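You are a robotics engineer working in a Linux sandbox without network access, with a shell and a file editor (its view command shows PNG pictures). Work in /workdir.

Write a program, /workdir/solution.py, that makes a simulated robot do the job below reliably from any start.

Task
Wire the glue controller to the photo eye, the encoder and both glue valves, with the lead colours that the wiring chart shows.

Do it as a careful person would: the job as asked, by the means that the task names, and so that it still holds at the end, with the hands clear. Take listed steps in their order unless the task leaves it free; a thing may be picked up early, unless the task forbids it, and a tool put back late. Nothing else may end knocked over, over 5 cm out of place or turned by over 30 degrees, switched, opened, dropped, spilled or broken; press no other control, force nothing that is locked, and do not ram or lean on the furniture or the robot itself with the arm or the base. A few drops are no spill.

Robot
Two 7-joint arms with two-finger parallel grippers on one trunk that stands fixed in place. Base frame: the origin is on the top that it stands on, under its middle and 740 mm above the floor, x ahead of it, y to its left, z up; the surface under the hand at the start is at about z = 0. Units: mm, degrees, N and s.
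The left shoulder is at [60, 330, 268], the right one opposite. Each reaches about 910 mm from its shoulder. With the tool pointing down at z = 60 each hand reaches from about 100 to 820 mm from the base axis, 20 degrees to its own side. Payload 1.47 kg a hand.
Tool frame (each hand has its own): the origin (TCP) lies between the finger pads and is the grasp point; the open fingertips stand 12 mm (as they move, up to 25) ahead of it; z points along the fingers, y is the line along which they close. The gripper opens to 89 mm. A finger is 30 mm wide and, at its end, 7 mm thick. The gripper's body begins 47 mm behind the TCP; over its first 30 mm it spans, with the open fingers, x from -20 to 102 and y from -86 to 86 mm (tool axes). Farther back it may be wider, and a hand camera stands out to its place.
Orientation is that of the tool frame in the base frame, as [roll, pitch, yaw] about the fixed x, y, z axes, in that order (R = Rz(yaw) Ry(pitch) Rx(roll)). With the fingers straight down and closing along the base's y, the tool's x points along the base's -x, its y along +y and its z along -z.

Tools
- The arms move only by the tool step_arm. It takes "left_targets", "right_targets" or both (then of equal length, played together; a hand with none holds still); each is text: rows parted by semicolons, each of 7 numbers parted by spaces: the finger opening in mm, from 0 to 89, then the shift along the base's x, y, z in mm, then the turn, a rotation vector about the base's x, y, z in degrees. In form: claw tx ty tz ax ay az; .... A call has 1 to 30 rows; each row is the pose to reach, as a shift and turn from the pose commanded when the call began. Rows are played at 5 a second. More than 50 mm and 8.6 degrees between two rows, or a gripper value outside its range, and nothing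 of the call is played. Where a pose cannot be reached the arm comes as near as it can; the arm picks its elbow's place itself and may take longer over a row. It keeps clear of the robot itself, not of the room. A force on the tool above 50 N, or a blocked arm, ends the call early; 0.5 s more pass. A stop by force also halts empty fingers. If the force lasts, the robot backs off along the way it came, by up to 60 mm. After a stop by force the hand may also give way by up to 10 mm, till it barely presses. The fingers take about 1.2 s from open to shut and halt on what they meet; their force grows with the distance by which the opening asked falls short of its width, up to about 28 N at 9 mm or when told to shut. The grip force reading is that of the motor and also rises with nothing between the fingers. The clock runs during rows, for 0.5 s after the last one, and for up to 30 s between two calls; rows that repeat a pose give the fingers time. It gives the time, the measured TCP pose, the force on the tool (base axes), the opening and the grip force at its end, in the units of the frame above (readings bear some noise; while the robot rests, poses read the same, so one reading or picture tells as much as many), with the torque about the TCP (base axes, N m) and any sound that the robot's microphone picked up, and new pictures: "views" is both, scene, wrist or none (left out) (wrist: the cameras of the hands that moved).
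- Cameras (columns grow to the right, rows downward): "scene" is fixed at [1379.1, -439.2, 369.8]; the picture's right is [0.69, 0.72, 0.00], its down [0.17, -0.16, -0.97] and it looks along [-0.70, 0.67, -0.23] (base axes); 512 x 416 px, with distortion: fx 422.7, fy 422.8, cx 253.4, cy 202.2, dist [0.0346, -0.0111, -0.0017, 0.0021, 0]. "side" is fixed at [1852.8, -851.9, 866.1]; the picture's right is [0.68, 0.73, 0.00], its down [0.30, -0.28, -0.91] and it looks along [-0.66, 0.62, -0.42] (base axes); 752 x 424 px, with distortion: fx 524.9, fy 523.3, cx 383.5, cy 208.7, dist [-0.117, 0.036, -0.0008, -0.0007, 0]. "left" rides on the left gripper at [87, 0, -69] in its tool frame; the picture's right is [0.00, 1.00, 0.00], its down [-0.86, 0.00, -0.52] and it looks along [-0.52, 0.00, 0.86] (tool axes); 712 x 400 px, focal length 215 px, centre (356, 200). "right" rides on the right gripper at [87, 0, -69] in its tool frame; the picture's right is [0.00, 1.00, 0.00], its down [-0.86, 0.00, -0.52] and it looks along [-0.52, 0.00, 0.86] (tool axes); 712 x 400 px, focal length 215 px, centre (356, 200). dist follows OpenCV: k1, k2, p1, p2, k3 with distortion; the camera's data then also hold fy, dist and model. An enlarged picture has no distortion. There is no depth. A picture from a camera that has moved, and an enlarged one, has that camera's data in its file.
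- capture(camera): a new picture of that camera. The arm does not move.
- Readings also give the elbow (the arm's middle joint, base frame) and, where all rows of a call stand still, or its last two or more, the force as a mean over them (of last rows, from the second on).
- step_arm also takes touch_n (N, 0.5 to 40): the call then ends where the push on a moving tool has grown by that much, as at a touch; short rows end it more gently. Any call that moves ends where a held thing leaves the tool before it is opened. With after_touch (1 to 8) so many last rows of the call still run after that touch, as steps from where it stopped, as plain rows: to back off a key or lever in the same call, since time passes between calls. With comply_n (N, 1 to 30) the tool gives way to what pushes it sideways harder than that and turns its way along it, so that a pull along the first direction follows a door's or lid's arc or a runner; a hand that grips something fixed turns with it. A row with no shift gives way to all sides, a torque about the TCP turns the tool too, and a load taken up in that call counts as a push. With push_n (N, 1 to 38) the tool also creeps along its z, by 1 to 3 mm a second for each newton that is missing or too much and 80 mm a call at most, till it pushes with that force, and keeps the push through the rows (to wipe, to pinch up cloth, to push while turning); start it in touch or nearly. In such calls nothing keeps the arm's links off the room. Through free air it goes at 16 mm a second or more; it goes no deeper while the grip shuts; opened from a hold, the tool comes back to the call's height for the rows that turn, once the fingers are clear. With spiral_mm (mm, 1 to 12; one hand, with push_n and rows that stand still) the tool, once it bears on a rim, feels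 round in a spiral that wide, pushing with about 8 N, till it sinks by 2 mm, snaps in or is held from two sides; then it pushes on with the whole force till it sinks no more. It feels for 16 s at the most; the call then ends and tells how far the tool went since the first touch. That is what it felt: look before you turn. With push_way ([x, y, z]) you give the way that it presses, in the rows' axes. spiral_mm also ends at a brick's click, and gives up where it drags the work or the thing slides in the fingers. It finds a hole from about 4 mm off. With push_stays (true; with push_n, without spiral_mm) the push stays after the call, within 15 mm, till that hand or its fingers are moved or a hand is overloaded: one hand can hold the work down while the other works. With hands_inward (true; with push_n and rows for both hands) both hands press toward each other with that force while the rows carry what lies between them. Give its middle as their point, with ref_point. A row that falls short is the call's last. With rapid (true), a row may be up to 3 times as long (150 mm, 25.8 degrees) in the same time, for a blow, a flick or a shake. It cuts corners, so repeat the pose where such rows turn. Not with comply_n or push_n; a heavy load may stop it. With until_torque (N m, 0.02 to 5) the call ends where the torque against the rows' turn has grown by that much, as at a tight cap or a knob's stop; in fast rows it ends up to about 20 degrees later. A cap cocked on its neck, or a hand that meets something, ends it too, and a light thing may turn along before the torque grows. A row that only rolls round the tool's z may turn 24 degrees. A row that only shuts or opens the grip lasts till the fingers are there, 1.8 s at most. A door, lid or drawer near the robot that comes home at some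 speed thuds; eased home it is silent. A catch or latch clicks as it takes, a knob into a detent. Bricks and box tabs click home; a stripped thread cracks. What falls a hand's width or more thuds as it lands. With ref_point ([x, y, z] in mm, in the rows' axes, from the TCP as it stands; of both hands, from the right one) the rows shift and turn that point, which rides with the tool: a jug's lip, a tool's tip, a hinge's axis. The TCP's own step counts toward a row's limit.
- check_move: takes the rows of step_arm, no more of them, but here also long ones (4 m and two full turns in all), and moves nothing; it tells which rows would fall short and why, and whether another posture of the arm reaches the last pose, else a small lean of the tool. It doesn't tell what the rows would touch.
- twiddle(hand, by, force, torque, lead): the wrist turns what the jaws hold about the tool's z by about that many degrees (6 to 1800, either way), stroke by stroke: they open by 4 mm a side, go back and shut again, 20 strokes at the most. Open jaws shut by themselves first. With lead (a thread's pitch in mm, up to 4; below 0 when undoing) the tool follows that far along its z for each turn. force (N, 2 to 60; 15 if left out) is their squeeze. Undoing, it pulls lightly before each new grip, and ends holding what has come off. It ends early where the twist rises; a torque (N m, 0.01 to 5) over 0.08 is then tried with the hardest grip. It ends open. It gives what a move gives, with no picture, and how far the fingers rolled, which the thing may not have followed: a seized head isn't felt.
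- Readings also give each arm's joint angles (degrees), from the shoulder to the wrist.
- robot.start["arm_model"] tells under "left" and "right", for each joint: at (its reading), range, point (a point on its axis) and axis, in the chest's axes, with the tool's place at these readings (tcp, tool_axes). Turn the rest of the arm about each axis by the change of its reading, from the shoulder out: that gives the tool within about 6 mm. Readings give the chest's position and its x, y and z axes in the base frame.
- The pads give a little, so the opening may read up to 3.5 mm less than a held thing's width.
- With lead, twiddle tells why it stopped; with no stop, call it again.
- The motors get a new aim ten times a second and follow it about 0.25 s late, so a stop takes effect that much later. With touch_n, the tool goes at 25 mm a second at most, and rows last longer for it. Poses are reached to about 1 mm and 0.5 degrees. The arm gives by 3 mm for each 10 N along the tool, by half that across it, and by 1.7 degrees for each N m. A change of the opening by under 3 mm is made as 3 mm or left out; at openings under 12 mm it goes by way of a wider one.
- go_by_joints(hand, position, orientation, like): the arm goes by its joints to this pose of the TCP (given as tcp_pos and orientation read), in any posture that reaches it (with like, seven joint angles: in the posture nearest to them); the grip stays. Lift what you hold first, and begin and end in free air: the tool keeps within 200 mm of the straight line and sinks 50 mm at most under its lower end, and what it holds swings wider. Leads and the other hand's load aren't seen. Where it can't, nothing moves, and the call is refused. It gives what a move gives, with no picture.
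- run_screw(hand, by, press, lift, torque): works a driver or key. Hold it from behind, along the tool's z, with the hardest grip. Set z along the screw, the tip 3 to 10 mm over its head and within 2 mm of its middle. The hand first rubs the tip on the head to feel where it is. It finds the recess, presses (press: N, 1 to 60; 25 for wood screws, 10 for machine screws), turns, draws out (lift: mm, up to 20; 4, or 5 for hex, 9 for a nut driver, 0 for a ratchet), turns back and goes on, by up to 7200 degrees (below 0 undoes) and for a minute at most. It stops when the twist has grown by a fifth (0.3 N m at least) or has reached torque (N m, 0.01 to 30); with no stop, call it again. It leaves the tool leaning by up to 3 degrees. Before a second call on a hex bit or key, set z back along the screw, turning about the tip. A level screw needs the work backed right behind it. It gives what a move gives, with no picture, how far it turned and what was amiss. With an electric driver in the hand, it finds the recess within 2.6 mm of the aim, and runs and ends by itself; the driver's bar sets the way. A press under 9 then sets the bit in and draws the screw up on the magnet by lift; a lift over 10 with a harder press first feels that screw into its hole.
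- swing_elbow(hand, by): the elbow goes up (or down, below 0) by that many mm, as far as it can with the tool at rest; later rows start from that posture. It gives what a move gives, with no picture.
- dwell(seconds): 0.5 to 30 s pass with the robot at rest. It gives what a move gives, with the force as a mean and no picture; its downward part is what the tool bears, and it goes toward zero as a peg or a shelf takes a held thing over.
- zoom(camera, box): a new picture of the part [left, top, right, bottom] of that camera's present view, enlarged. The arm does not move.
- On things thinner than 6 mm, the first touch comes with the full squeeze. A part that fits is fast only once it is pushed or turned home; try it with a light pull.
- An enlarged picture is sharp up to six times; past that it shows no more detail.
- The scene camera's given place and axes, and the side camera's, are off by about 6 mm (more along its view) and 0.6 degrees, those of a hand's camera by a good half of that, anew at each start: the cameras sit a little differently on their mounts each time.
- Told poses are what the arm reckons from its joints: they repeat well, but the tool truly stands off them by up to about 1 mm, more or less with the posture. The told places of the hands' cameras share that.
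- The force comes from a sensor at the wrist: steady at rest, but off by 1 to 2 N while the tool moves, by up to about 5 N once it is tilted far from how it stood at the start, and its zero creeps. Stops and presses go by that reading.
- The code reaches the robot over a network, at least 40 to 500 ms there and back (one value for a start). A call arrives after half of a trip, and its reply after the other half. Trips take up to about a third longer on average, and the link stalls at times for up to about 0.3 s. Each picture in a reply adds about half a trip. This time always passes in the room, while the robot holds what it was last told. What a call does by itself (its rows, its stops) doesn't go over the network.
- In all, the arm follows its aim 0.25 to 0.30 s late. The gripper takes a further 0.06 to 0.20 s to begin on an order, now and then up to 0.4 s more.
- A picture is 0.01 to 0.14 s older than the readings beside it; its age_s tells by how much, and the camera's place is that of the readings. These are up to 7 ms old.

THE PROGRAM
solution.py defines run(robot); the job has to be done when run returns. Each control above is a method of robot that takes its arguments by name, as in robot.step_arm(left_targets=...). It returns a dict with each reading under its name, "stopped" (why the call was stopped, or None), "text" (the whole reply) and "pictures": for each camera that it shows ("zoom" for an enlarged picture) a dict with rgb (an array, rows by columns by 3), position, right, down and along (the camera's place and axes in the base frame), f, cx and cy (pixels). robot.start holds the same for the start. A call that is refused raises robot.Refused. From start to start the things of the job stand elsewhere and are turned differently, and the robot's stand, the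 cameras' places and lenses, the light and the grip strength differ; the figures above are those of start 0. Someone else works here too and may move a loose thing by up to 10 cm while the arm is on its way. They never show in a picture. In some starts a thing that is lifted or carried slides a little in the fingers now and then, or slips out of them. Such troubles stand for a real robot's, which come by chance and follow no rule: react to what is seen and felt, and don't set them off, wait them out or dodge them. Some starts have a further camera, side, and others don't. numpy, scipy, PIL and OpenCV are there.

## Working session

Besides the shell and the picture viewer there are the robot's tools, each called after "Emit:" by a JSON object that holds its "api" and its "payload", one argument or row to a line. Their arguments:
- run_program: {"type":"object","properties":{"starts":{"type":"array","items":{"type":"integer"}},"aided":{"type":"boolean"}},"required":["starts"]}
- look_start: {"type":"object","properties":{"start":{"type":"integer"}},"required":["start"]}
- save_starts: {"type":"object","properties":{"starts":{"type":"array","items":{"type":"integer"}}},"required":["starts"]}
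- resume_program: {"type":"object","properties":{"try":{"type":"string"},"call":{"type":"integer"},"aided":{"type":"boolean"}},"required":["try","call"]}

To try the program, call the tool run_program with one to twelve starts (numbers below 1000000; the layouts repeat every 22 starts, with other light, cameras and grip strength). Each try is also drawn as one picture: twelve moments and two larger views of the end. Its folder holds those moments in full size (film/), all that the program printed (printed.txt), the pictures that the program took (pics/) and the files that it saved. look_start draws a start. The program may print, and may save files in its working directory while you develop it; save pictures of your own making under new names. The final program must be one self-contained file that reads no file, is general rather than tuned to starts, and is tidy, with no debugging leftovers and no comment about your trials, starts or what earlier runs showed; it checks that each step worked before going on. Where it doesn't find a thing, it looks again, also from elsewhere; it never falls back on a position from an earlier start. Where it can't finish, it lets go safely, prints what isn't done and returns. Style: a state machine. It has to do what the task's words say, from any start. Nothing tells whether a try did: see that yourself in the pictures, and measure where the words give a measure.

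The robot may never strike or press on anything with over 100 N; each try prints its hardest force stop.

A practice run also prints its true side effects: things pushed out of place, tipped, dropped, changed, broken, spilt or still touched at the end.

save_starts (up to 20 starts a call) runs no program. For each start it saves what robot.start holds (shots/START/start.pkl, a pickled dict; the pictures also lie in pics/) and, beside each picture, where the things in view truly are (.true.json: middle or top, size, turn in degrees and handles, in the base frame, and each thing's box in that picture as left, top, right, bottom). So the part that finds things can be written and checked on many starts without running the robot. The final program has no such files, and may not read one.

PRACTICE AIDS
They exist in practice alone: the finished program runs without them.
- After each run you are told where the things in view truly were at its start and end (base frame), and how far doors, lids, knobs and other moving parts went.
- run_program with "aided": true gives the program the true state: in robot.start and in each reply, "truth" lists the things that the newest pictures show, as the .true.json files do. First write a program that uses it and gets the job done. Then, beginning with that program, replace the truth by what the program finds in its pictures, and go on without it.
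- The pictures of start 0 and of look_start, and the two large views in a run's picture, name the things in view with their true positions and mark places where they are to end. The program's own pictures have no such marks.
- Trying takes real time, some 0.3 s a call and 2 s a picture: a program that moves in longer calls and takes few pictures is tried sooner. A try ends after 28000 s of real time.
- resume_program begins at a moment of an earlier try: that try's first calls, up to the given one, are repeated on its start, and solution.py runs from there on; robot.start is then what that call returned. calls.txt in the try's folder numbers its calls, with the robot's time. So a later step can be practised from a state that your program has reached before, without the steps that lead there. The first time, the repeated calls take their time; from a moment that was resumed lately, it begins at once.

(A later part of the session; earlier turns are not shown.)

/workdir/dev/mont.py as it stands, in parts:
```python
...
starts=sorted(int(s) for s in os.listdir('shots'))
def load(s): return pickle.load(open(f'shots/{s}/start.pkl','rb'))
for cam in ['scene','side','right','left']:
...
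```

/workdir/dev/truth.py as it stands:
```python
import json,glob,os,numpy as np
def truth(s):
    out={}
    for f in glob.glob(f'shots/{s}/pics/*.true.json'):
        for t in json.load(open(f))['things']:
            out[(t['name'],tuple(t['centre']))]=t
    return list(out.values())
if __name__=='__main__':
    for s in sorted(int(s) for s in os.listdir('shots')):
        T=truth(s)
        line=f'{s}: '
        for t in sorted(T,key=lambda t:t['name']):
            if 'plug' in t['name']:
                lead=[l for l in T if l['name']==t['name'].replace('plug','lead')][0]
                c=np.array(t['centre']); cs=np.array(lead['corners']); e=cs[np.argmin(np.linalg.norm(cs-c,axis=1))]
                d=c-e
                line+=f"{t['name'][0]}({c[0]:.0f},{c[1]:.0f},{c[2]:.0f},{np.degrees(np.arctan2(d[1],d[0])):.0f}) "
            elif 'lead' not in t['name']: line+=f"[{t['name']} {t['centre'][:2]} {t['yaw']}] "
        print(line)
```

View /workdir/view/m_scene_2.jpg

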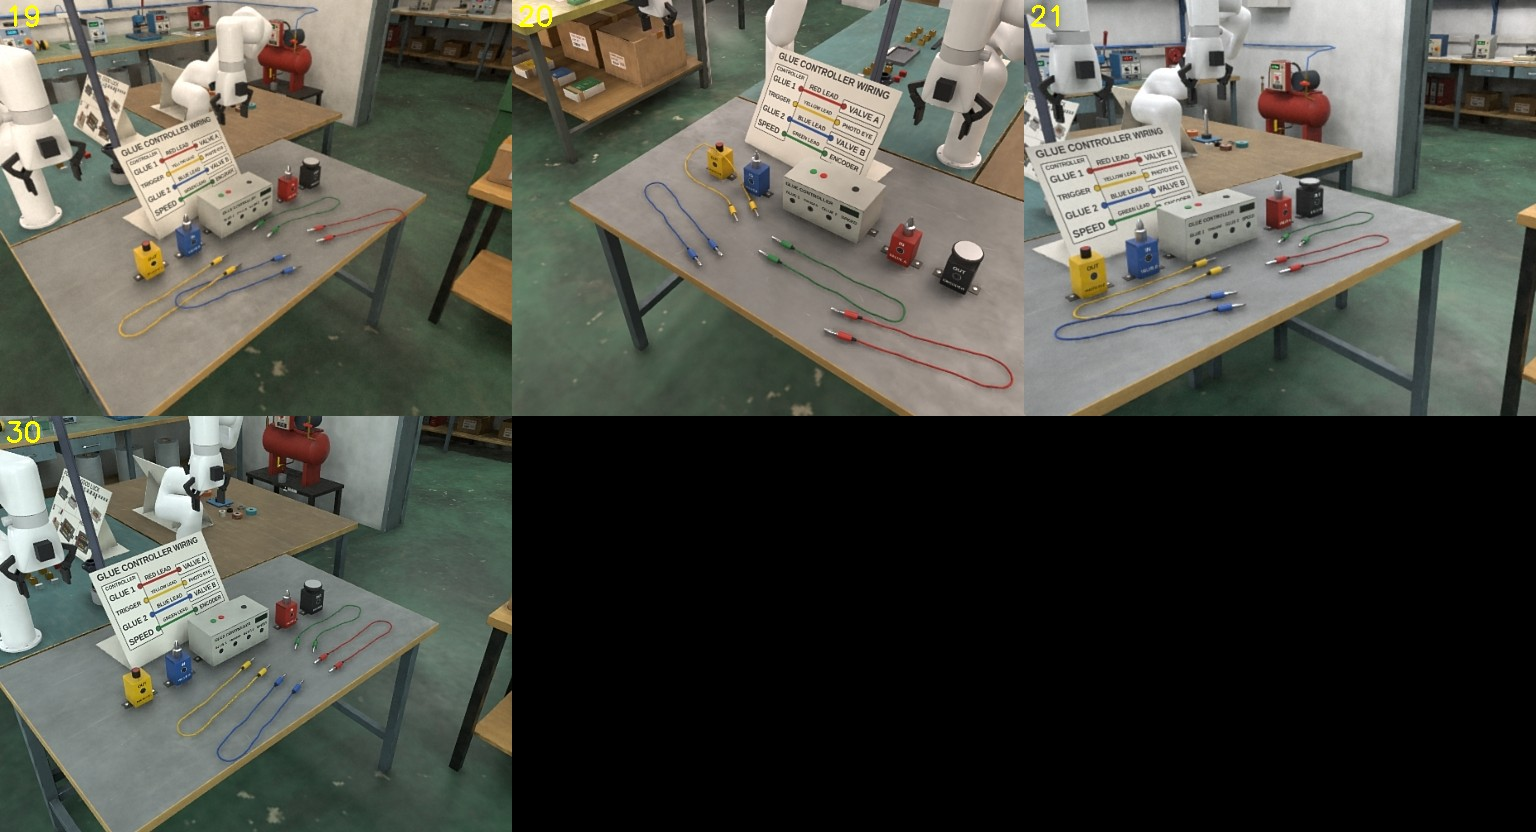

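```bash
cd /workdir && cat > dev/base.py <<'E'
import numpy as np, cv2, pickle, time
from scipy.spatial.transform import Rotation as Rot

def pose_of(r, h):
    return np.array(r[h+'_tcp_pos'], float), Rot.from_euler('xyz', r[h+'_orientation'], degrees=True).as_matrix()

def down(az, lean=0.0, lean_az=0.0):
    """tool x at azimuth az, tool z leaning by lean toward lean_az"""
    a = np.radians(az)
    x = np.array([np.cos(a), np.sin(a), 0]); z = np.array([0, 0, -1.0])
    R = np.column_stack([x, np.cross(z, x), z])
    b = np.radians(lean_az)
    ax = np.cross(z, [np.cos(b), np.sin(b), 0])
    return Rot.from_rotvec(ax*np.radians(lean)).as_matrix() @ R

class Rig:
    def __init__(s, robot):
        s.robot = robot; s.r = robot.start; s.log = []
        s.grip = {h: min(89, robot.start[h+'_grip_width']) for h in ('left', 'right')}
    def pose(s, h): return pose_of(s.r, h)
    def rows(s, h, way, grip=None, step=45, turn=8):
        p0, R0 = s.pose(h); out = []; p, R = p0, R0
        if grip is not None: s.grip[h] = grip
        for q, Q in way:
            q = np.array(q, float)
            rv = Rot.from_matrix(Q @ R.T).as_rotvec()
            n = max(1, int(np.ceil(max(np.linalg.norm(q-p)/step, np.degrees(np.linalg.norm(rv))/turn))))
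            for i in range(1, n+1):
                out.append((p+(q-p)*i/n, Rot.from_rotvec(rv*i/n).as_matrix() @ R))
            p, R = q, Q
        return out
    def text(s, h, rows):
        p0, R0 = s.pose(h)
        return '; '.join('%.1f %.2f %.2f %.2f %.3f %.3f %.3f' % (s.grip[h], *(p-p0), *Rot.from_matrix(R @ R0.T).as_rotvec(degrees=True)) for p, R in rows)
    def go(s, h, way, grip=None, step=45, turn=8, hold=0, **kw):
        rows = s.rows(h, way, grip, step, turn)
        rows += [rows[-1]]*hold
        for i in range(0, len(rows), 20):
            s.r = s.robot.step_arm(**{h+'_targets': s.text(h, rows[i:i+20])}, **kw)
            if s.r['stopped']: print('STOP', s.r['stopped']); break
        p, R = s.pose(h)
        print(h, 'at', p, 'err', (p-rows[-1][0]).round(1), 'elbow', s.r[h+'_elbow'], 'q', s.r[h+'_joint angles'], 'F', s.r[h+'_ft_force'], 'w', s.r[h+'_grip_width'])
        return s.r
    def snap(s, cam, tag, box=None):
        r = s.robot.capture(camera=cam) if box is None else s.robot.zoom(camera=cam, box=[float(b) for b in box])
        pic = r['pictures'][cam if box is None else 'zoom']
        s.log.append(dict(tag=tag, cam=cam, box=box, pic=pic, state={k: v for k, v in s.r.items() if k not in ('pictures',)}, truth=r.get('truth')))
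        return pic
    def save(s):
        pickle.dump(s.log, open('log.pkl', 'wb'))
E
cat dev/base.py > solution.py; cat >> solution.py <<'E'

def run(robot):
    g = Rig(robot)
    for h, sg in (('right', -1), ('left', 1)):
        p, R = g.pose(h)
        g.go(h, [((p[0], p[1], 400), R), ((500, 200+sg*250, 380), down(180+sg*90)), ((560, 200+sg*300, 330), down(180+sg*180))])
    g.snap('left', 'high'); g.snap('right', 'high')
    h = 'right'
    for y in (-120, 0):
        g.go(h, [((660, y, 150), down(0))], grip=89)
        g.snap(h, f'r{y}')
        g.snap(h, f'r{y}z', [256, 200, 456, 340])
    g.go(h, [((560, -250, 250), down(0))])
    h = 'left'
    for y in (450, 340, 160):
        g.go(h, [((660, y, 150), down(0))], grip=89)
        g.snap(h, f'l{y}')
        g.snap(h, f'l{y}z', [256, 200, 456, 340])
    g.snap('scene', 's'); g.snap('side', 's')
    g.snap('side', 'sz', [150, 100, 450, 330])
    print(g.r['text'])
    g.save()
E
```

```text
(no output)
```

Emit:
{"api": "run_program", "payload": {
  "starts": [0],
  "aided": true
}}

```text
start 0: the program ran to its end; ended at 31 s after 25 calls; force stops 0; side effects: none; picture: runs/003_start0/film.png
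truly, at the start (base frame, mm): yellow lead middle [675.0, -183.0, 3.0]; yellow plug middle [637.0, 0.0, 7.0], turned -145.0 degrees; yellow plug middle [694.0, 3.0, 7.0], turned 1.0 degrees; green lead middle [677.0, 362.0, 3.0]; green plug middle [672.0, 175.0, 7.0], turned -36.0 degrees; green plug middle [728.0, 182.0, 7.0], turned -168.0 degrees; red lead middle [777.0, 458.0, 3.0]; red plug middle [750.0, 273.0, 7.0], turned -177.0 degrees; red plug middle [806.0, 274.0, 7.0], turned -175.0 degrees; blue lead middle [802.0, -94.0, 3.0]; blue plug middle [757.0, 86.0, 7.0], turned 3.0 degrees; blue plug middle [813.0, 92.0, 7.0], turned -47.0 degrees; wiring chart middle [322.0, 21.0, 133.0], turned 101.0 degrees
truly, at the end (base frame, mm): yellow lead middle [675.0, -183.0, 3.0]; yellow plug middle [637.0, 0.0, 7.0], turned -145.0 degrees; yellow plug middle [694.0, 3.0, 7.0], turned 1.0 degrees; green lead middle [677.0, 362.0, 3.0]; green plug middle [672.0, 175.0, 7.0], turned -36.0 degrees; green plug middle [728.0, 182.0, 7.0], turned -168.0 degrees; red lead middle [777.0, 458.0, 3.0]; red plug middle [750.0, 273.0, 7.0], turned -177.0 degrees; red plug middle [806.0, 274.0, 7.0], turned -175.0 degrees; blue lead middle [802.0, -94.0, 3.0]; blue plug middle [757.0, 86.0, 7.0], turned 3.0 degrees; blue plug middle [813.0, 92.0, 7.0], turned -47.0 degrees; wiring chart middle [322.0, 21.0, 133.0], turned 101.0 degrees
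right at [559.7 -99.8 330.4] err [-0.3  0.2  0.4] elbow [171.0, -271.1, 538.0] q [31.3, 14.8, -7.9, 81.7, 2.1, 83.6, 23.4] F [0.1, 0.0, 0.0] w 88.8
left at [559.7 499.8 329.8] err [-0.3 -0.2 -0.2] elbow [195.0, 285.0, 528.9] q [39.0, 24.1, -73.4, 86.9, 22.9, 86.3, -34.5] F [0.0, 0.1, 0.0] w 88.8
right at [ 660.6 -119.5  151.2] err [0.6 0.5 1.2] elbow [259.1, -241.1, 470.9] q [26.6, 37.0, -10.2, 78.2, 6.7, 65.3, 15.4] F [0.0, -0.3, -0.2] w 88.8
right at [659.5  -0.8 149.5] err [-0.5 -0.8 -0.5] elbow [279.9, -196.0, 415.9] q [33.0, 50.0, -7.9, 56.2, 6.1, 74.2, 26.6] F [0.1, -0.4, -0.4] w 88.8
right at [ 559.9 -249.4  250.1] err [-0.1  0.6  0.1] elbow [141.1, -310.0, 554.1] q [22.6, 6.2, -14.2, 106.2, 1.7, 67.6, 7.7] F [0.0, 0.2, 0.1] w 88.8
left at [659.3 451.  151.2] err [-0.7  1.   1.2] elbow [282.0, 258.1, 453.1] q [28.8, 45.6, -57.4, 85.2, 39.7, 70.7, -33.9] F [0.1, -0.1, 0.0] w 88.8
left at [660.8 340.  149. ] err [ 0.8  0.  -1. ] elbow [258.0, 215.9, 458.8] q [41.2, 44.0, -58.0, 88.6, 39.1, 69.2, -23.7] F [0.0, 0.1, 0.2] w 88.8
left at [660.1 161.3 149.9] err [ 0.1  1.3 -0.1] elbow [236.9, 169.2, 445.0] q [52.5, 47.2, -54.9, 80.8, 39.1, 72.2, -5.3] F [0.2, 0.2, 0.0] w 88.8
t: 30.0
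left_tcp_pos: [660.1, 161.3, 149.9]
left_orientation: [-180.0, 0.1, 0.3]
left_ft_force: [0.2, 0.2, 0.0]
left_moment: [-0.01, 0.02, 0.0]
left_grip_width: 88.8
left_gripper_force: 0.1
left_joint angles: [52.5, 47.2, -54.9, 80.8, 39.1, 72.2, -5.3]
left_elbow: [236.9, 169.2, 445.0]
right_tcp_pos: [559.8, -249.3, 249.0]
right_orientation: [-179.9, -0.2, 0.2]
right_ft_force: [0.3, 0.2, 0.0]
right_moment: [-0.03, 0.04, -0.02]
right_grip_width: 88.8
right_gripper_force: 0.1
right_joint angles: [22.6, 6.2, -14.1, 106.3, 1.7, 67.4, 7.7]
right_elbow: [141.1, -310.0, 554.1]
left joints allow a turn about the tool's z of: [190.0, -190.0]
chest position: [-0.0, 0.0, 268.1]
chest axes: [[1.0, 0.0, 0.0], [0.0, 1.0, 0.0], [0.0, 0.0, 1.0]]
```

```bash
cd /workdir && ls runs/003_start0 runs/003_start0/* && cat runs/003_start0/calls.txt | cut -c1-200 | head -40
```

```text
runs/003_start0/calls.txt
runs/003_start0/film.png
runs/003_start0/log.pkl
runs/003_start0/printed.txt
runs/003_start0/solution.py

runs/003_start0:
calls.txt
film
film.png
log.pkl
pics
printed.txt
solution.py

runs/003_start0/film:
00_0s.png
01_7s.png
02_7s.png
03_14s.png
04_19s.png
05_19s.png
06_25s.png
07_25s.png
08_30s.png
09_31s.png
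10_31s.png
11_31s.png

runs/003_start0/pics:
000_left.json
000_left.png
000_right.json
000_right.png
000_scene.json
000_scene.png
000_side.json
000_side.png
007_left.json
007_left.png
008_right.json
008_right.png
010_right.json
010_right.png
011_zoom.json
011_zoom.png
014_right.json
014_right.png
015_zoom.json
015_zoom.png
019_left.json
019_left.png
020_zoom.json
020_zoom.png
022_left.json
022_left.png
023_zoom.json
023_zoom.png
026_left.json
026_left.png
027_zoom.json
027_zoom.png
028_scene.json
028_scene.png
029_side.json
029_side.png
030_zoom.json
030_zoom.png
1 4.7 s step_arm
2 6.8 s step_arm
3 11.7 s step_arm
4 13.6 s step_arm
5 13.8 s capture
6 14.2 s capture
7 16.8 s step_arm
8 17.0 s capture
9 17.3 s zoom
10 18.7 s step_arm
11 18.9 s capture
12 19.2 s zoom
13 22.4 s step_arm
14 24.9 s step_arm
15 25.1 s capture
16 25.4 s zoom
17 27.6 s step_arm
18 27.8 s capture
19 28.1 s zoom
20 30.0 s step_arm
21 30.2 s capture
22 30.4 s zoom
23 30.7 s capture
24 31.0 s capture
25 31.3 s zoom
```

View /workdir/runs/003_start0/film.png

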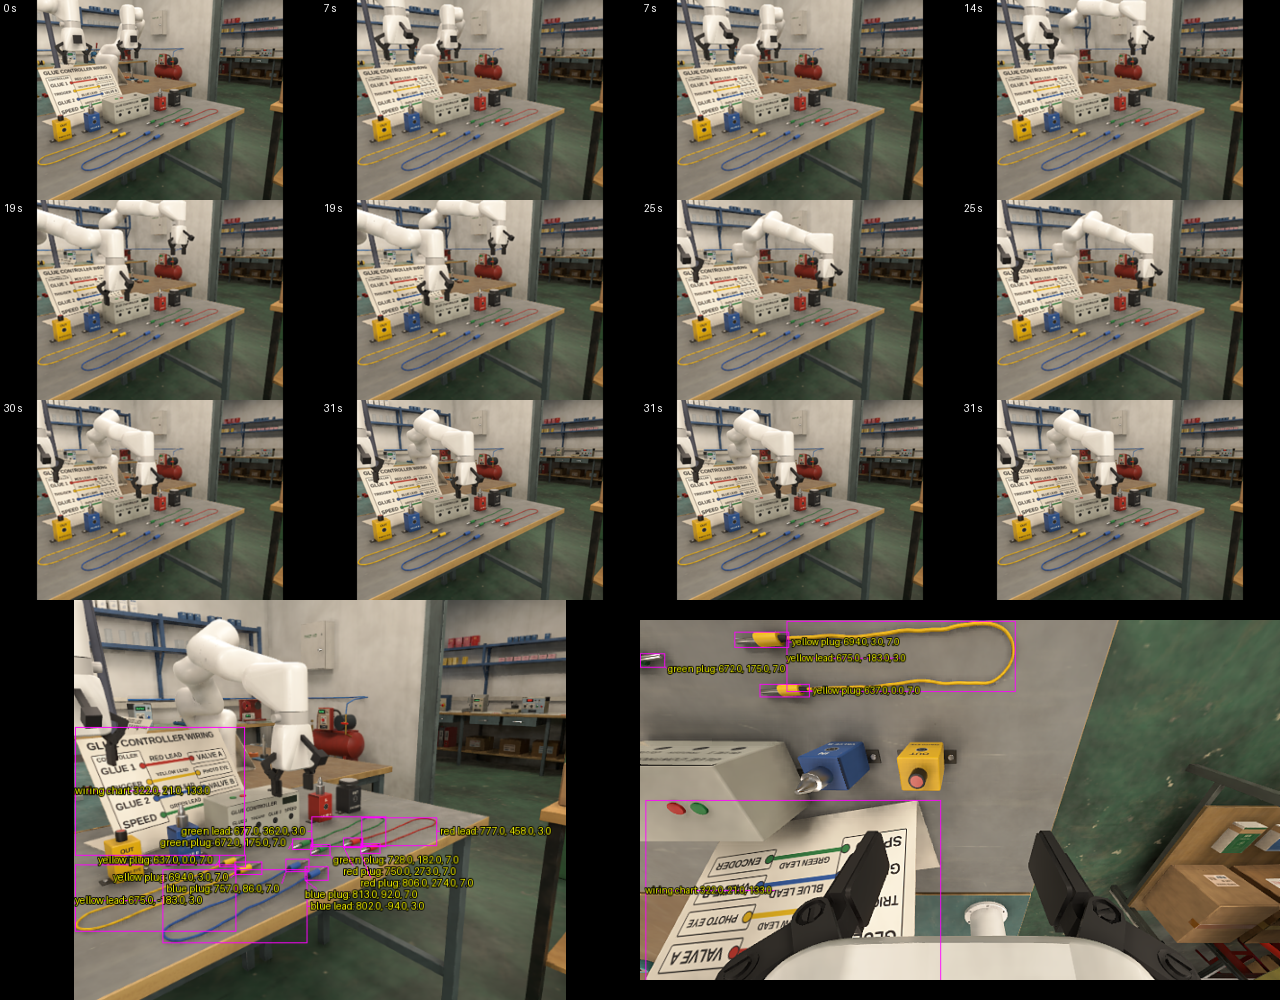

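```bash
cd /workdir && cat > dev/grid.py <<'E'
import sys,cv2,numpy as np
def grid(ims,nc,out,scale=1):
    H=max(i.shape[0] for i in ims);W=max(i.shape[1] for i in ims)
    ims=[np.pad(i,((0,H-i.shape[0]),(0,W-i.shape[1]),(0,0))) for i in ims]
    while len(ims)%nc: ims.append(np.zeros_like(ims[0]))
    G=np.vstack([np.hstack(ims[r:r+nc]) for r in range(0,len(ims),nc)])
    if scale!=1: G=cv2.resize(G,None,fx=scale,fy=scale,interpolation=cv2.INTER_AREA)
    cv2.imwrite(out,G,[1,90])
if __name__=='__main__':
    grid([cv2.imread(f) for f in sys.argv[3:]],int(sys.argv[2]),sys.argv[1])
E
P=runs/003_start0/pics; python3 dev/grid.py view/a.jpg 2 $P/014_right.png $P/015_zoom.png $P/019_left.png $P/020_zoom.png $P/026_left.png $P/027_zoom.png; cat $P/027_zoom.json; python3 -c "
import cv2; print(cv2.imread('$P/027_zoom.png').shape, cv2.imread('$P/030_zoom.png').shape)"
```

```text
{"position": [746.8, 160.1, 217.9], "right": [0.0016, -1.0, 0.0034], "down": [-0.8549, 0.0004, 0.5188], "along": [-0.5188, -0.0037, -0.8549], "f": 615.5, "cx": 356.0, "cy": 0.0, "age_s": 0.03}(400, 712, 3) (421, 752, 3)
```

View /workdir/view/a.jpg

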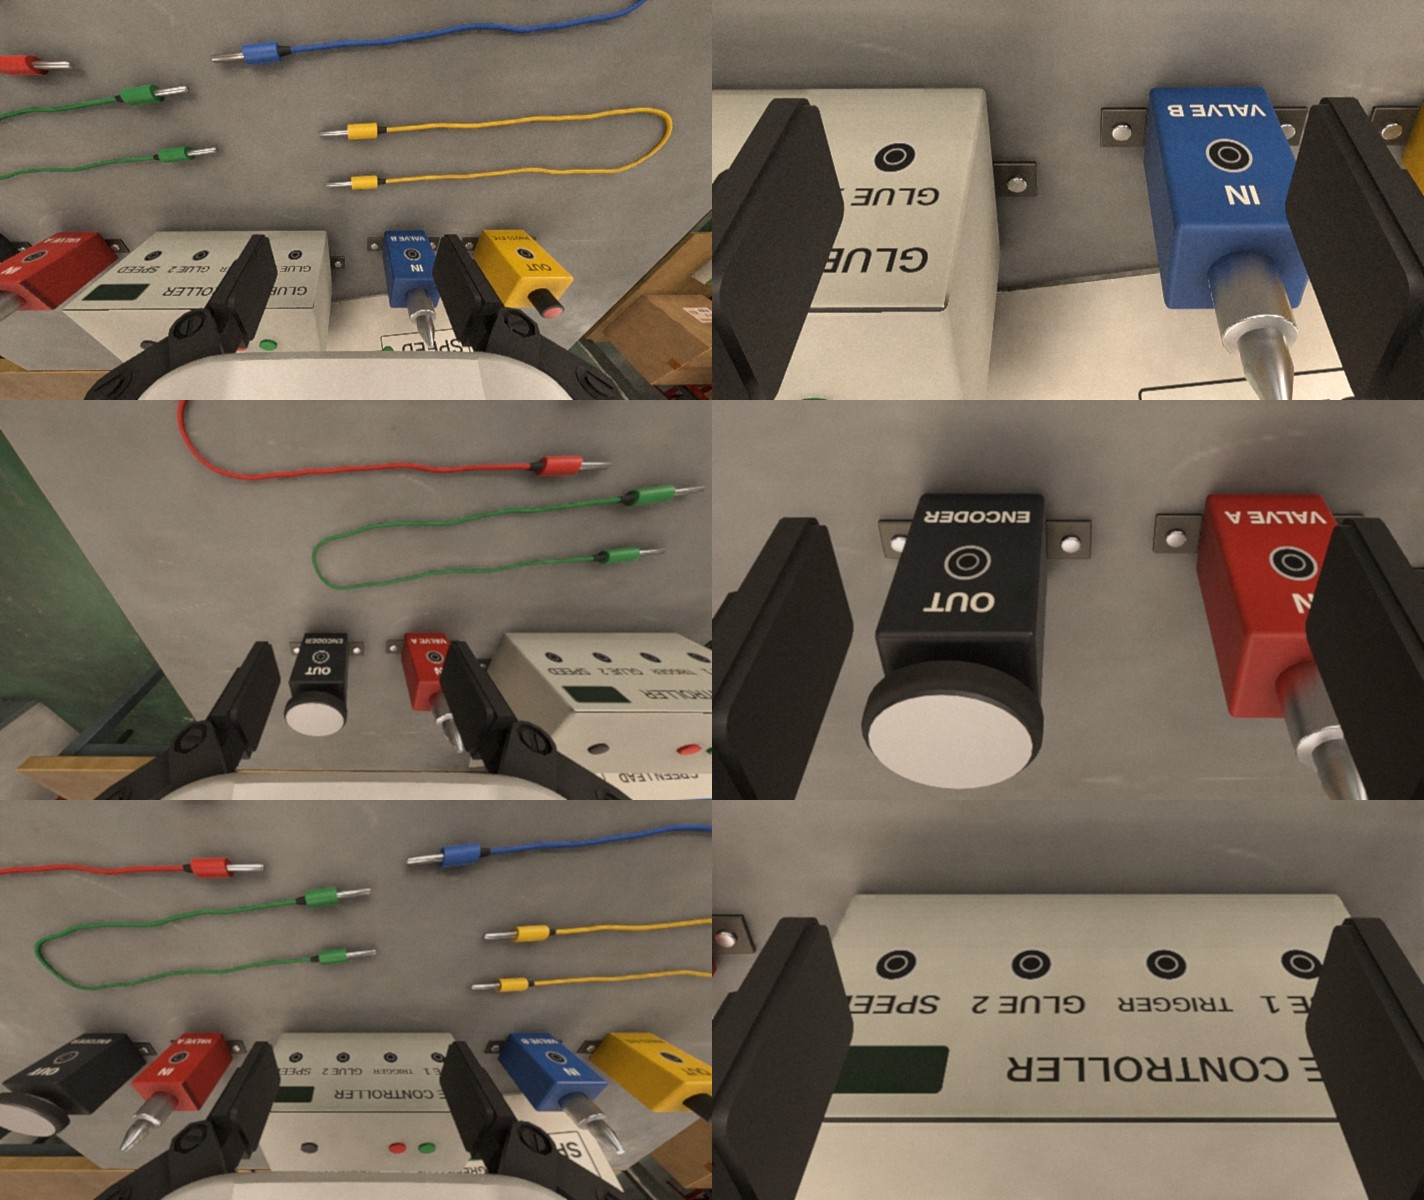

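```bash
cd /workdir && cat > dev/geo.py <<'E'
import json,numpy as np,cv2
def cam(f):
    c=json.load(open(f))
    return c
def ray(c,u,v):
    x,y=(u-c['cx'])/c['f'],(v-c['cy'])/c.get('fy',c['f'])
    if 'dist' in c and np.any(c['dist']):
        x,y=cv2.undistortPoints(np.array([[[x,y]]],float),np.eye(3),np.array(c['dist'],float))[0,0]
    d=np.array(c['right'])*x+np.array(c['down'])*y+np.array(c['along'])
    return np.array(c['position']),d/np.linalg.norm(d)
def onz(c,u,v,z=0):
    o,d=ray(c,u,v); return o+d*(z-o[2])/d[2]
def onx(c,u,v,x):
    o,d=ray(c,u,v); return o+d*(x-o[0])/d[0]
def tri(rays):
    A=np.zeros((3,3));b=np.zeros(3)
    for o,d in rays:
        M=np.eye(3)-np.outer(d,d);A+=M;b+=M@o
    return np.linalg.solve(A,b)
E
python3 - <<'E'
import sys; sys.path.insert(0,'dev')
from geo import *
np.set_printoptions(precision=1,suppress=True)
P='runs/003_start0/pics/'
c=cam(P+'027_zoom.json')
a=onz(c,862-712,894-800);b=onz(c,1336-712,895-800);print('ctrl base',a,b)
for u,v in [(896,964),(1031,964),(1166,964),(1301,964)]: print(onx(c,u-712,v-800,a[0]))
print('top',onx(c,1060-712,1121-800,a[0]), 'disc',onx(c,1011-712,964-800,a[0]),onx(c,1051-712,964-800,a[0]))
c=cam(P+'015_zoom.json')
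a=onz(c,1150-712,89);b=onz(c,1265-712,89);print('valveB base',a,b, onx(c,1229-712,155,a[0]),onx(c,1229-712,226,a[0]))
c=cam(P+'020_zoom.json')
a=onz(c,921-712,94);b=onz(c,1043-712,95);print('enc base',a,b, onx(c,967-712,162,a[0]),onx(c,967-712,234,a[0]))
a=onz(c,1207-712,94);b=onz(c,1322-712,95);print('valveA base',a,b, onx(c,1292-712,163,a[0]))
c=cam(P+'014_right.json')
print('eye',onz(c,484,231),onz(c,525,231),onx(c,523,254,onz(c,484,231)[0]))
for u,v in [(212,58),(243,55),(281,51),(291,50)]: print(onz(c,u,v,7))
for u,v in [(320,133),(349,131),(378,130),(387,130)]: print(onz(c,u,v,7))
c=cam(P+'026_left.json')
for u,v in [(407,61),(443,57),(480,53),(491,52)]: print(onz(c,u,v,7))
for u,v in [(484,136),(516,134),(550,133),(560,133)]: print(onz(c,u,v,7))
E
```

```text
ctrl base [564.5 253.    0. ] [563.6  36.4   0. ]
[564.5 227.4  42.8]
[564.5 173.9  42.9]
[564.5 120.3  43. ]
[564.5  66.7  43.1]
top [564.5 161.9 107.5] disc [564.5 181.8  42.9] [564.5 166.   42.9]
valveB base [565.8 -37.    0. ] [565.5 -89.4   0. ] [565.8 -63.8  41.2] [565.8 -56.2  75.2]
enc base [564.8 518.2   0. ] [564.2 462.4   0. ] [564.8 491.2  42.1] [564.8 486.4  76.4]
valveA base [564.8 387.4   0. ] [564.3 334.7   0. ] [564.8 361.9  42.7]
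eye [ 565.2 -166.3    0. ] [ 564.9 -219.6   -0. ] [ 565.2 -189.7   41.1]
[754.4 117.8   7. ]
[756.3  91.7   7. ]
[758.9  60.1   7. ]
[759.5  51.9   7. ]
[693.3  34.5   7. ]
[695.1   6.3   7. ]
[695.9 -21.6   7. ]
[695.8 -30.2   7. ]
[752.7 117.3   7. ]
[755.5  88.2   7. ]
[758.2  58.7   7. ]
[758.9  50.    7. ]
[691.5  34.8   7. ]
[693.4   4.3   7. ]
[694.4 -28.2   7. ]
[694.4 -37.9   7. ]
```

View /workdir/runs/003_start0/pics/030_zoom.png

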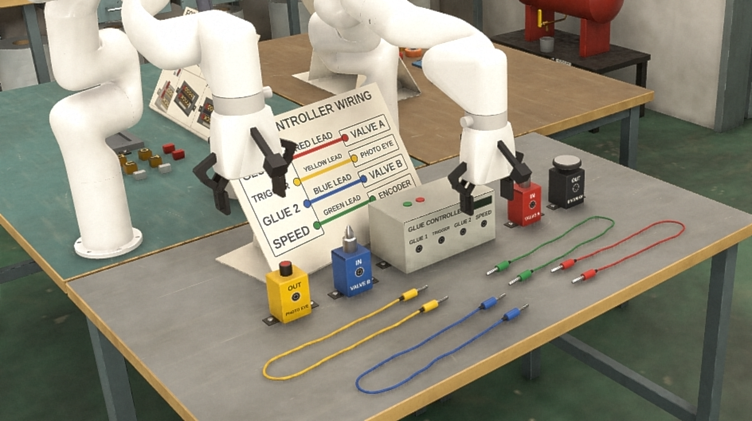

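```bash
cd /workdir && cat >> dev/geo.py <<'E'
def proj(c,P):
    P=np.atleast_2d(P)-np.array(c['position'])
    x=P@np.array(c['right']);y=P@np.array(c['down']);z=P@np.array(c['along'])
    x,y=x/z,y/z
    if 'dist' in c:
        k1,k2,p1,p2,k3=c['dist'];r=x*x+y*y;k=1+k1*r+k2*r*r+k3*r**3
        x,y=x*k+2*p1*x*y+p2*(r+2*x*x),y*k+p1*(r+2*y*y)+2*p2*x*y
    return np.c_[x*c['f']+c['cx'],y*c.get('fy',c['f'])+c['cy']]
E
python3 - <<'E'
import sys,os,pickle; sys.path.insert(0,'dev')
from geo import *
from grid import grid
ims=[]
for s in sorted(int(s) for s in os.listdir('shots')):
    d=pickle.load(open(f'shots/{s}/start.pkl','rb'))
    c=d['pictures']['scene']
    ys=np.arange(-300,620,0.65); zs=np.arange(130,-30,-0.65)
    Y,Z=np.meshgrid(ys,zs)
    uv=proj(c,np.c_[np.full(Y.size,565),Y.ravel(),Z.ravel()]).reshape(*Y.shape,2).astype(np.float32)
    im=cv2.remap(c['rgb'][:,:,::-1],uv[...,0]-.5,uv[...,1]-.5,cv2.INTER_CUBIC)
    for y in (-190,-64,67,120,174,227,362,491):
        cv2.drawMarker(im,(int((y+300)/.65),int((130-42)/.65)),(255,0,255),0,14,2)
    cv2.putText(im,str(s),(5,45),0,1.5,(0,255,255),3)
    ims.append(im)
grid(ims,2,'view/a.jpg',0.55)
E
```

```text
(no output)
```

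View /workdir/view/a.jpg

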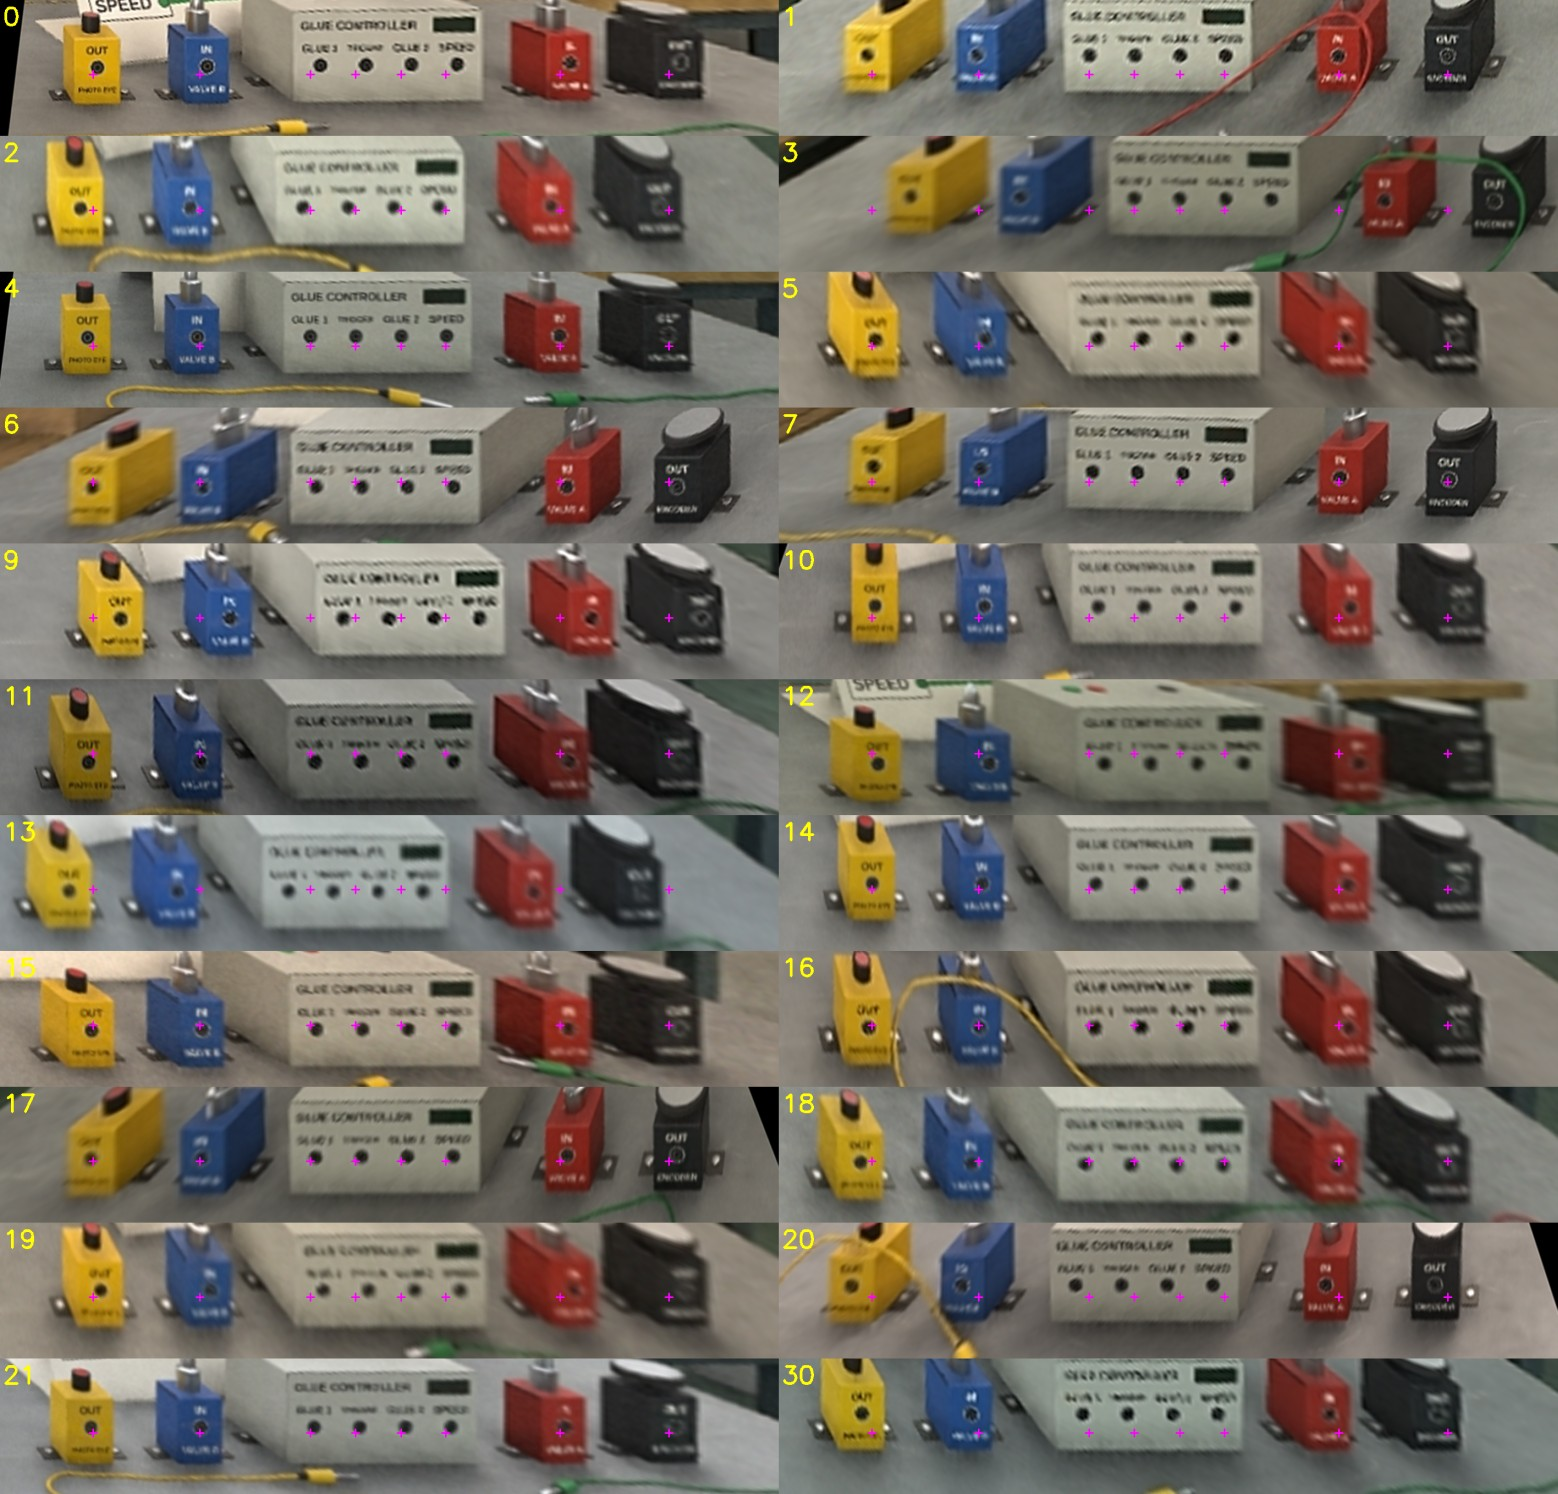

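```bash
cd /workdir && python3 - <<'E'
import sys,os,pickle; sys.path.insert(0,'dev')
from geo import *
from grid import grid
from truth import truth
ims=[]
for s,cn in [(0,'side'),(4,'side'),(4,'scene'),(9,'side'),(14,'side'),(15,'side')]:
    d=pickle.load(open(f'shots/{s}/start.pkl','rb'))
    c=d['pictures'][cn]
    t=[t for t in truth(s) if 'chart' in t['name']][0]
    a=np.radians(t['yaw']);u=np.array([np.cos(a),np.sin(a),0]);v=np.array([-np.sin(a),np.cos(a),0]);z=np.array([0,0,1])
    C=np.array(t['centre']);S=np.array(t['size'])/2
    pts={(i,j,k):C+i*S[0]*u+j*S[1]*v+k*S[2]*z for i in(-1,1) for j in(-1,1) for k in(-1,1)}
    uv=proj(c,np.array(list(pts.values())));m=uv.mean(0);h=np.abs(uv-m).max()+15
    sc=520/(2*h)
    M=np.array([[sc,0,-(m[0]-h)*sc],[0,sc,-(m[1]-h)*sc]])
    im=cv2.warpAffine(c['rgb'][:,:,::-1],M,(520,520),flags=cv2.INTER_CUBIC)
    for k1,p in pts.items():
        for k2,q in pts.items():
            if sum(x!=y for x,y in zip(k1,k2))==1:
                A,B=(proj(c,np.array([p,q]))-(m-h))*sc
                cv2.line(im,tuple(A.astype(int)),tuple(B.astype(int)),(255,0,255),1)
    print(s,t)
    ims.append(im)
grid(ims,3,'view/a.jpg')
E
```

```text
0 {'name': 'wiring chart', 'centre': [322.0, 21.0, 133.0], 'size': [420.0, 193.0, 265.0], 'yaw': 101.0, 'tilt': 0, 'foot_top_z': [0.0, 265.0], 'box': [0, 0, 335, 178]}
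4 {'name': 'wiring chart', 'centre': [295.0, 126.0, 76.0], 'size': [420.0, 193.0, 265.0], 'yaw': 89.0, 'tilt': 99, 'foot_top_z': [-40.0, 191.0], 'box': [143, 30, 420, 210]}
4 {'name': 'wiring chart', 'centre': [295.0, 126.0, 76.0], 'size': [420.0, 193.0, 265.0], 'yaw': 89.0, 'tilt': 99, 'foot_top_z': [-40.0, 191.0], 'box': [143, 30, 420, 210]}
9 {'name': 'wiring chart', 'centre': [314.0, 140.0, 133.0], 'size': [420.0, 193.0, 265.0], 'yaw': 101.0, 'tilt': 0, 'foot_top_z': [0.0, 265.0], 'box': [0, 0, 455, 165]}
14 {'name': 'wiring chart', 'centre': [313.0, -4.0, 133.0], 'size': [420.0, 193.0, 265.0], 'yaw': 99.0, 'tilt': 0, 'foot_top_z': [0.0, 265.0], 'box': [0, 0, 343, 159]}
15 {'name': 'wiring chart', 'centre': [274.0, -26.0, 133.0], 'size': [420.0, 193.0, 265.0], 'yaw': 89.0, 'tilt': 0, 'foot_top_z': [0.0, 265.0], 'box': [0, 0, 309, 123]}
```

View /workdir/view/a.jpg

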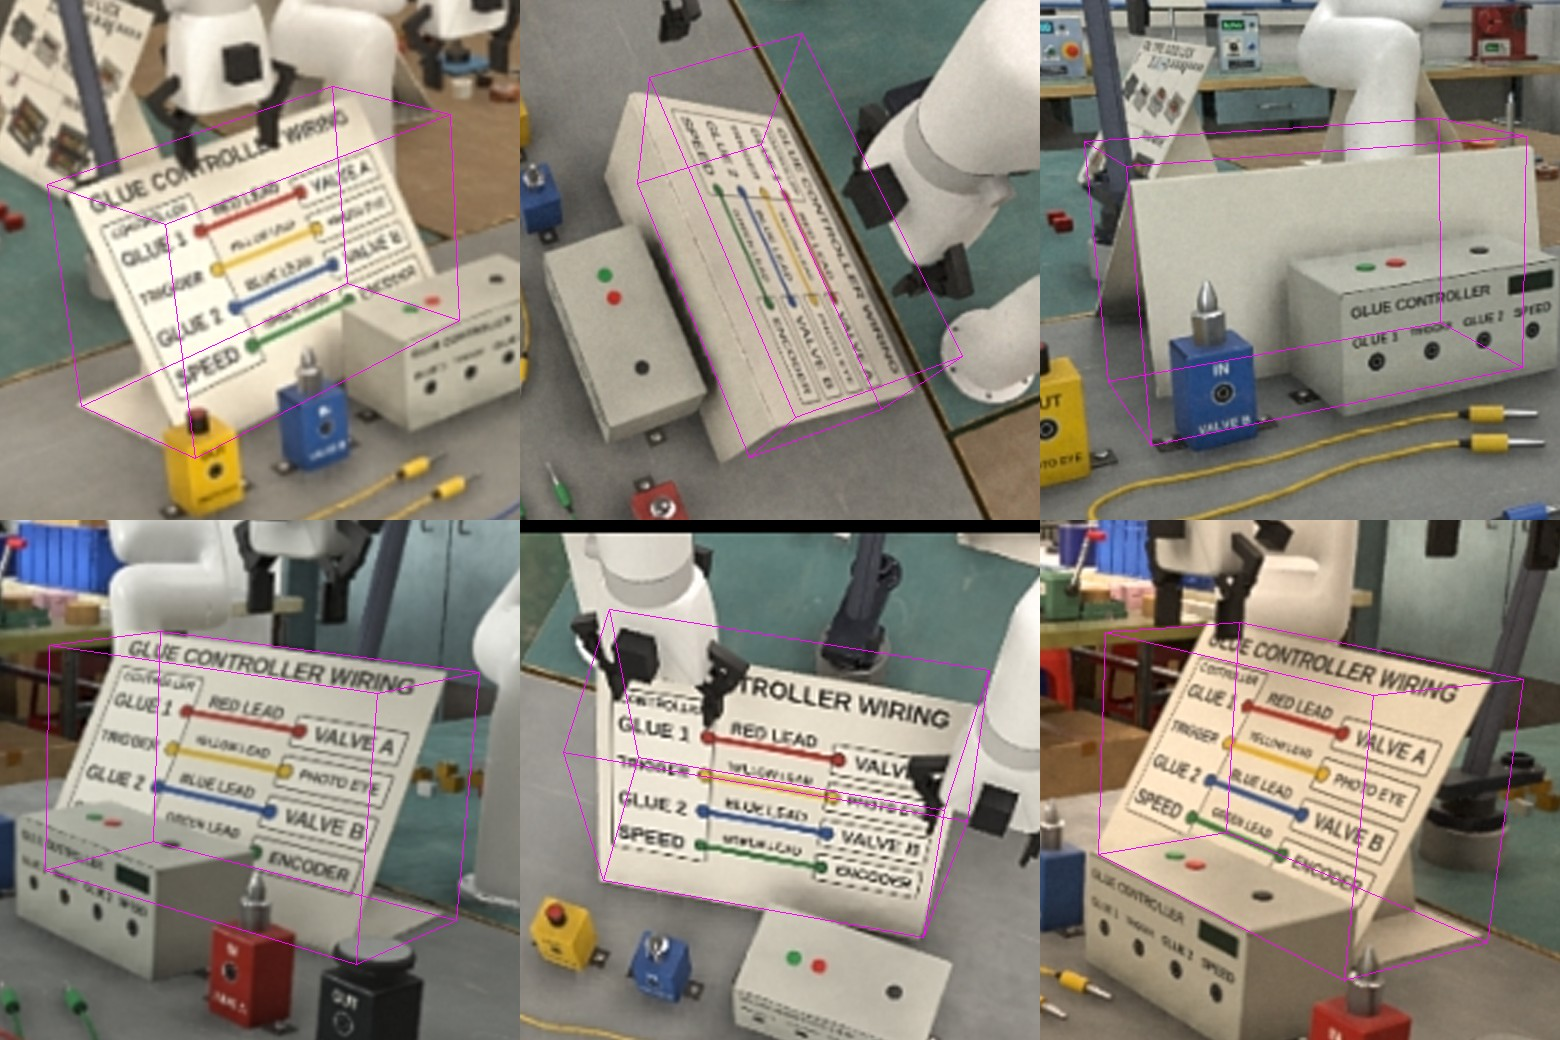

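```bash
cd /workdir && cat dev/base.py > solution.py; cat >> solution.py <<'E'

def run(robot):
    g = Rig(robot)
    T = robot.start['truth']
    print([t for t in (T['things'] if isinstance(T, dict) else T) if 'yellow' in t['name']])
    h = 'right'
    p, R = g.pose(h)
    g.go(h, [((p[0], p[1], 400), R), ((500, -50, 380), down(90)), ((600, -100, 250), down(0))])
    az = 94+180
    g.go(h, [((637, -2, 110), down(az))], grip=30)
    g.snap(h, 'above'); g.snap(h, 'abovez', [296, 140, 416, 207])
    g.go(h, [((637, -2, 40), down(az))], hold=2)
    g.snap(h, 'above'); g.snap(h, 'abovez', [256, 170, 456, 330])
    g.go(h, [((637, -2, 15), down(az))], touch_n=3, step=5)
    print(g.r['text'])
    p, R = g.pose(h)
    g.go(h, [((637, -2, p[2]+2.5), down(az))], hold=2)
    g.snap(h, 'down'); g.snap(h, 'downz', [256, 170, 456, 330])
    p, R = g.pose(h)
    g.go(h, [(p, R)], grip=0, hold=4)
    print(g.r['text'])
    g.snap(h, 'grip'); g.snap(h, 'gripz', [256, 200, 456, 330])
    g.go(h, [(p+[0, 0, 100], R), ((660, -190, 120), down(0))])
    g.snap(h, 'air'); g.snap(h, 'airz', [256, 200, 456, 330])
    zt = 42+p[2]-7
    g.go(h, [((630, -190, zt), down(0))], hold=2)
    g.snap(h, 'pre'); g.snap(h, 'prez', [256, 220, 456, 340])
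    g.snap('side', 'sz', [200, 200, 326, 290])
    g.snap('scene', 'sz', [10, 210, 150, 330])
    g.save()
E
```

```text
(no output)
```

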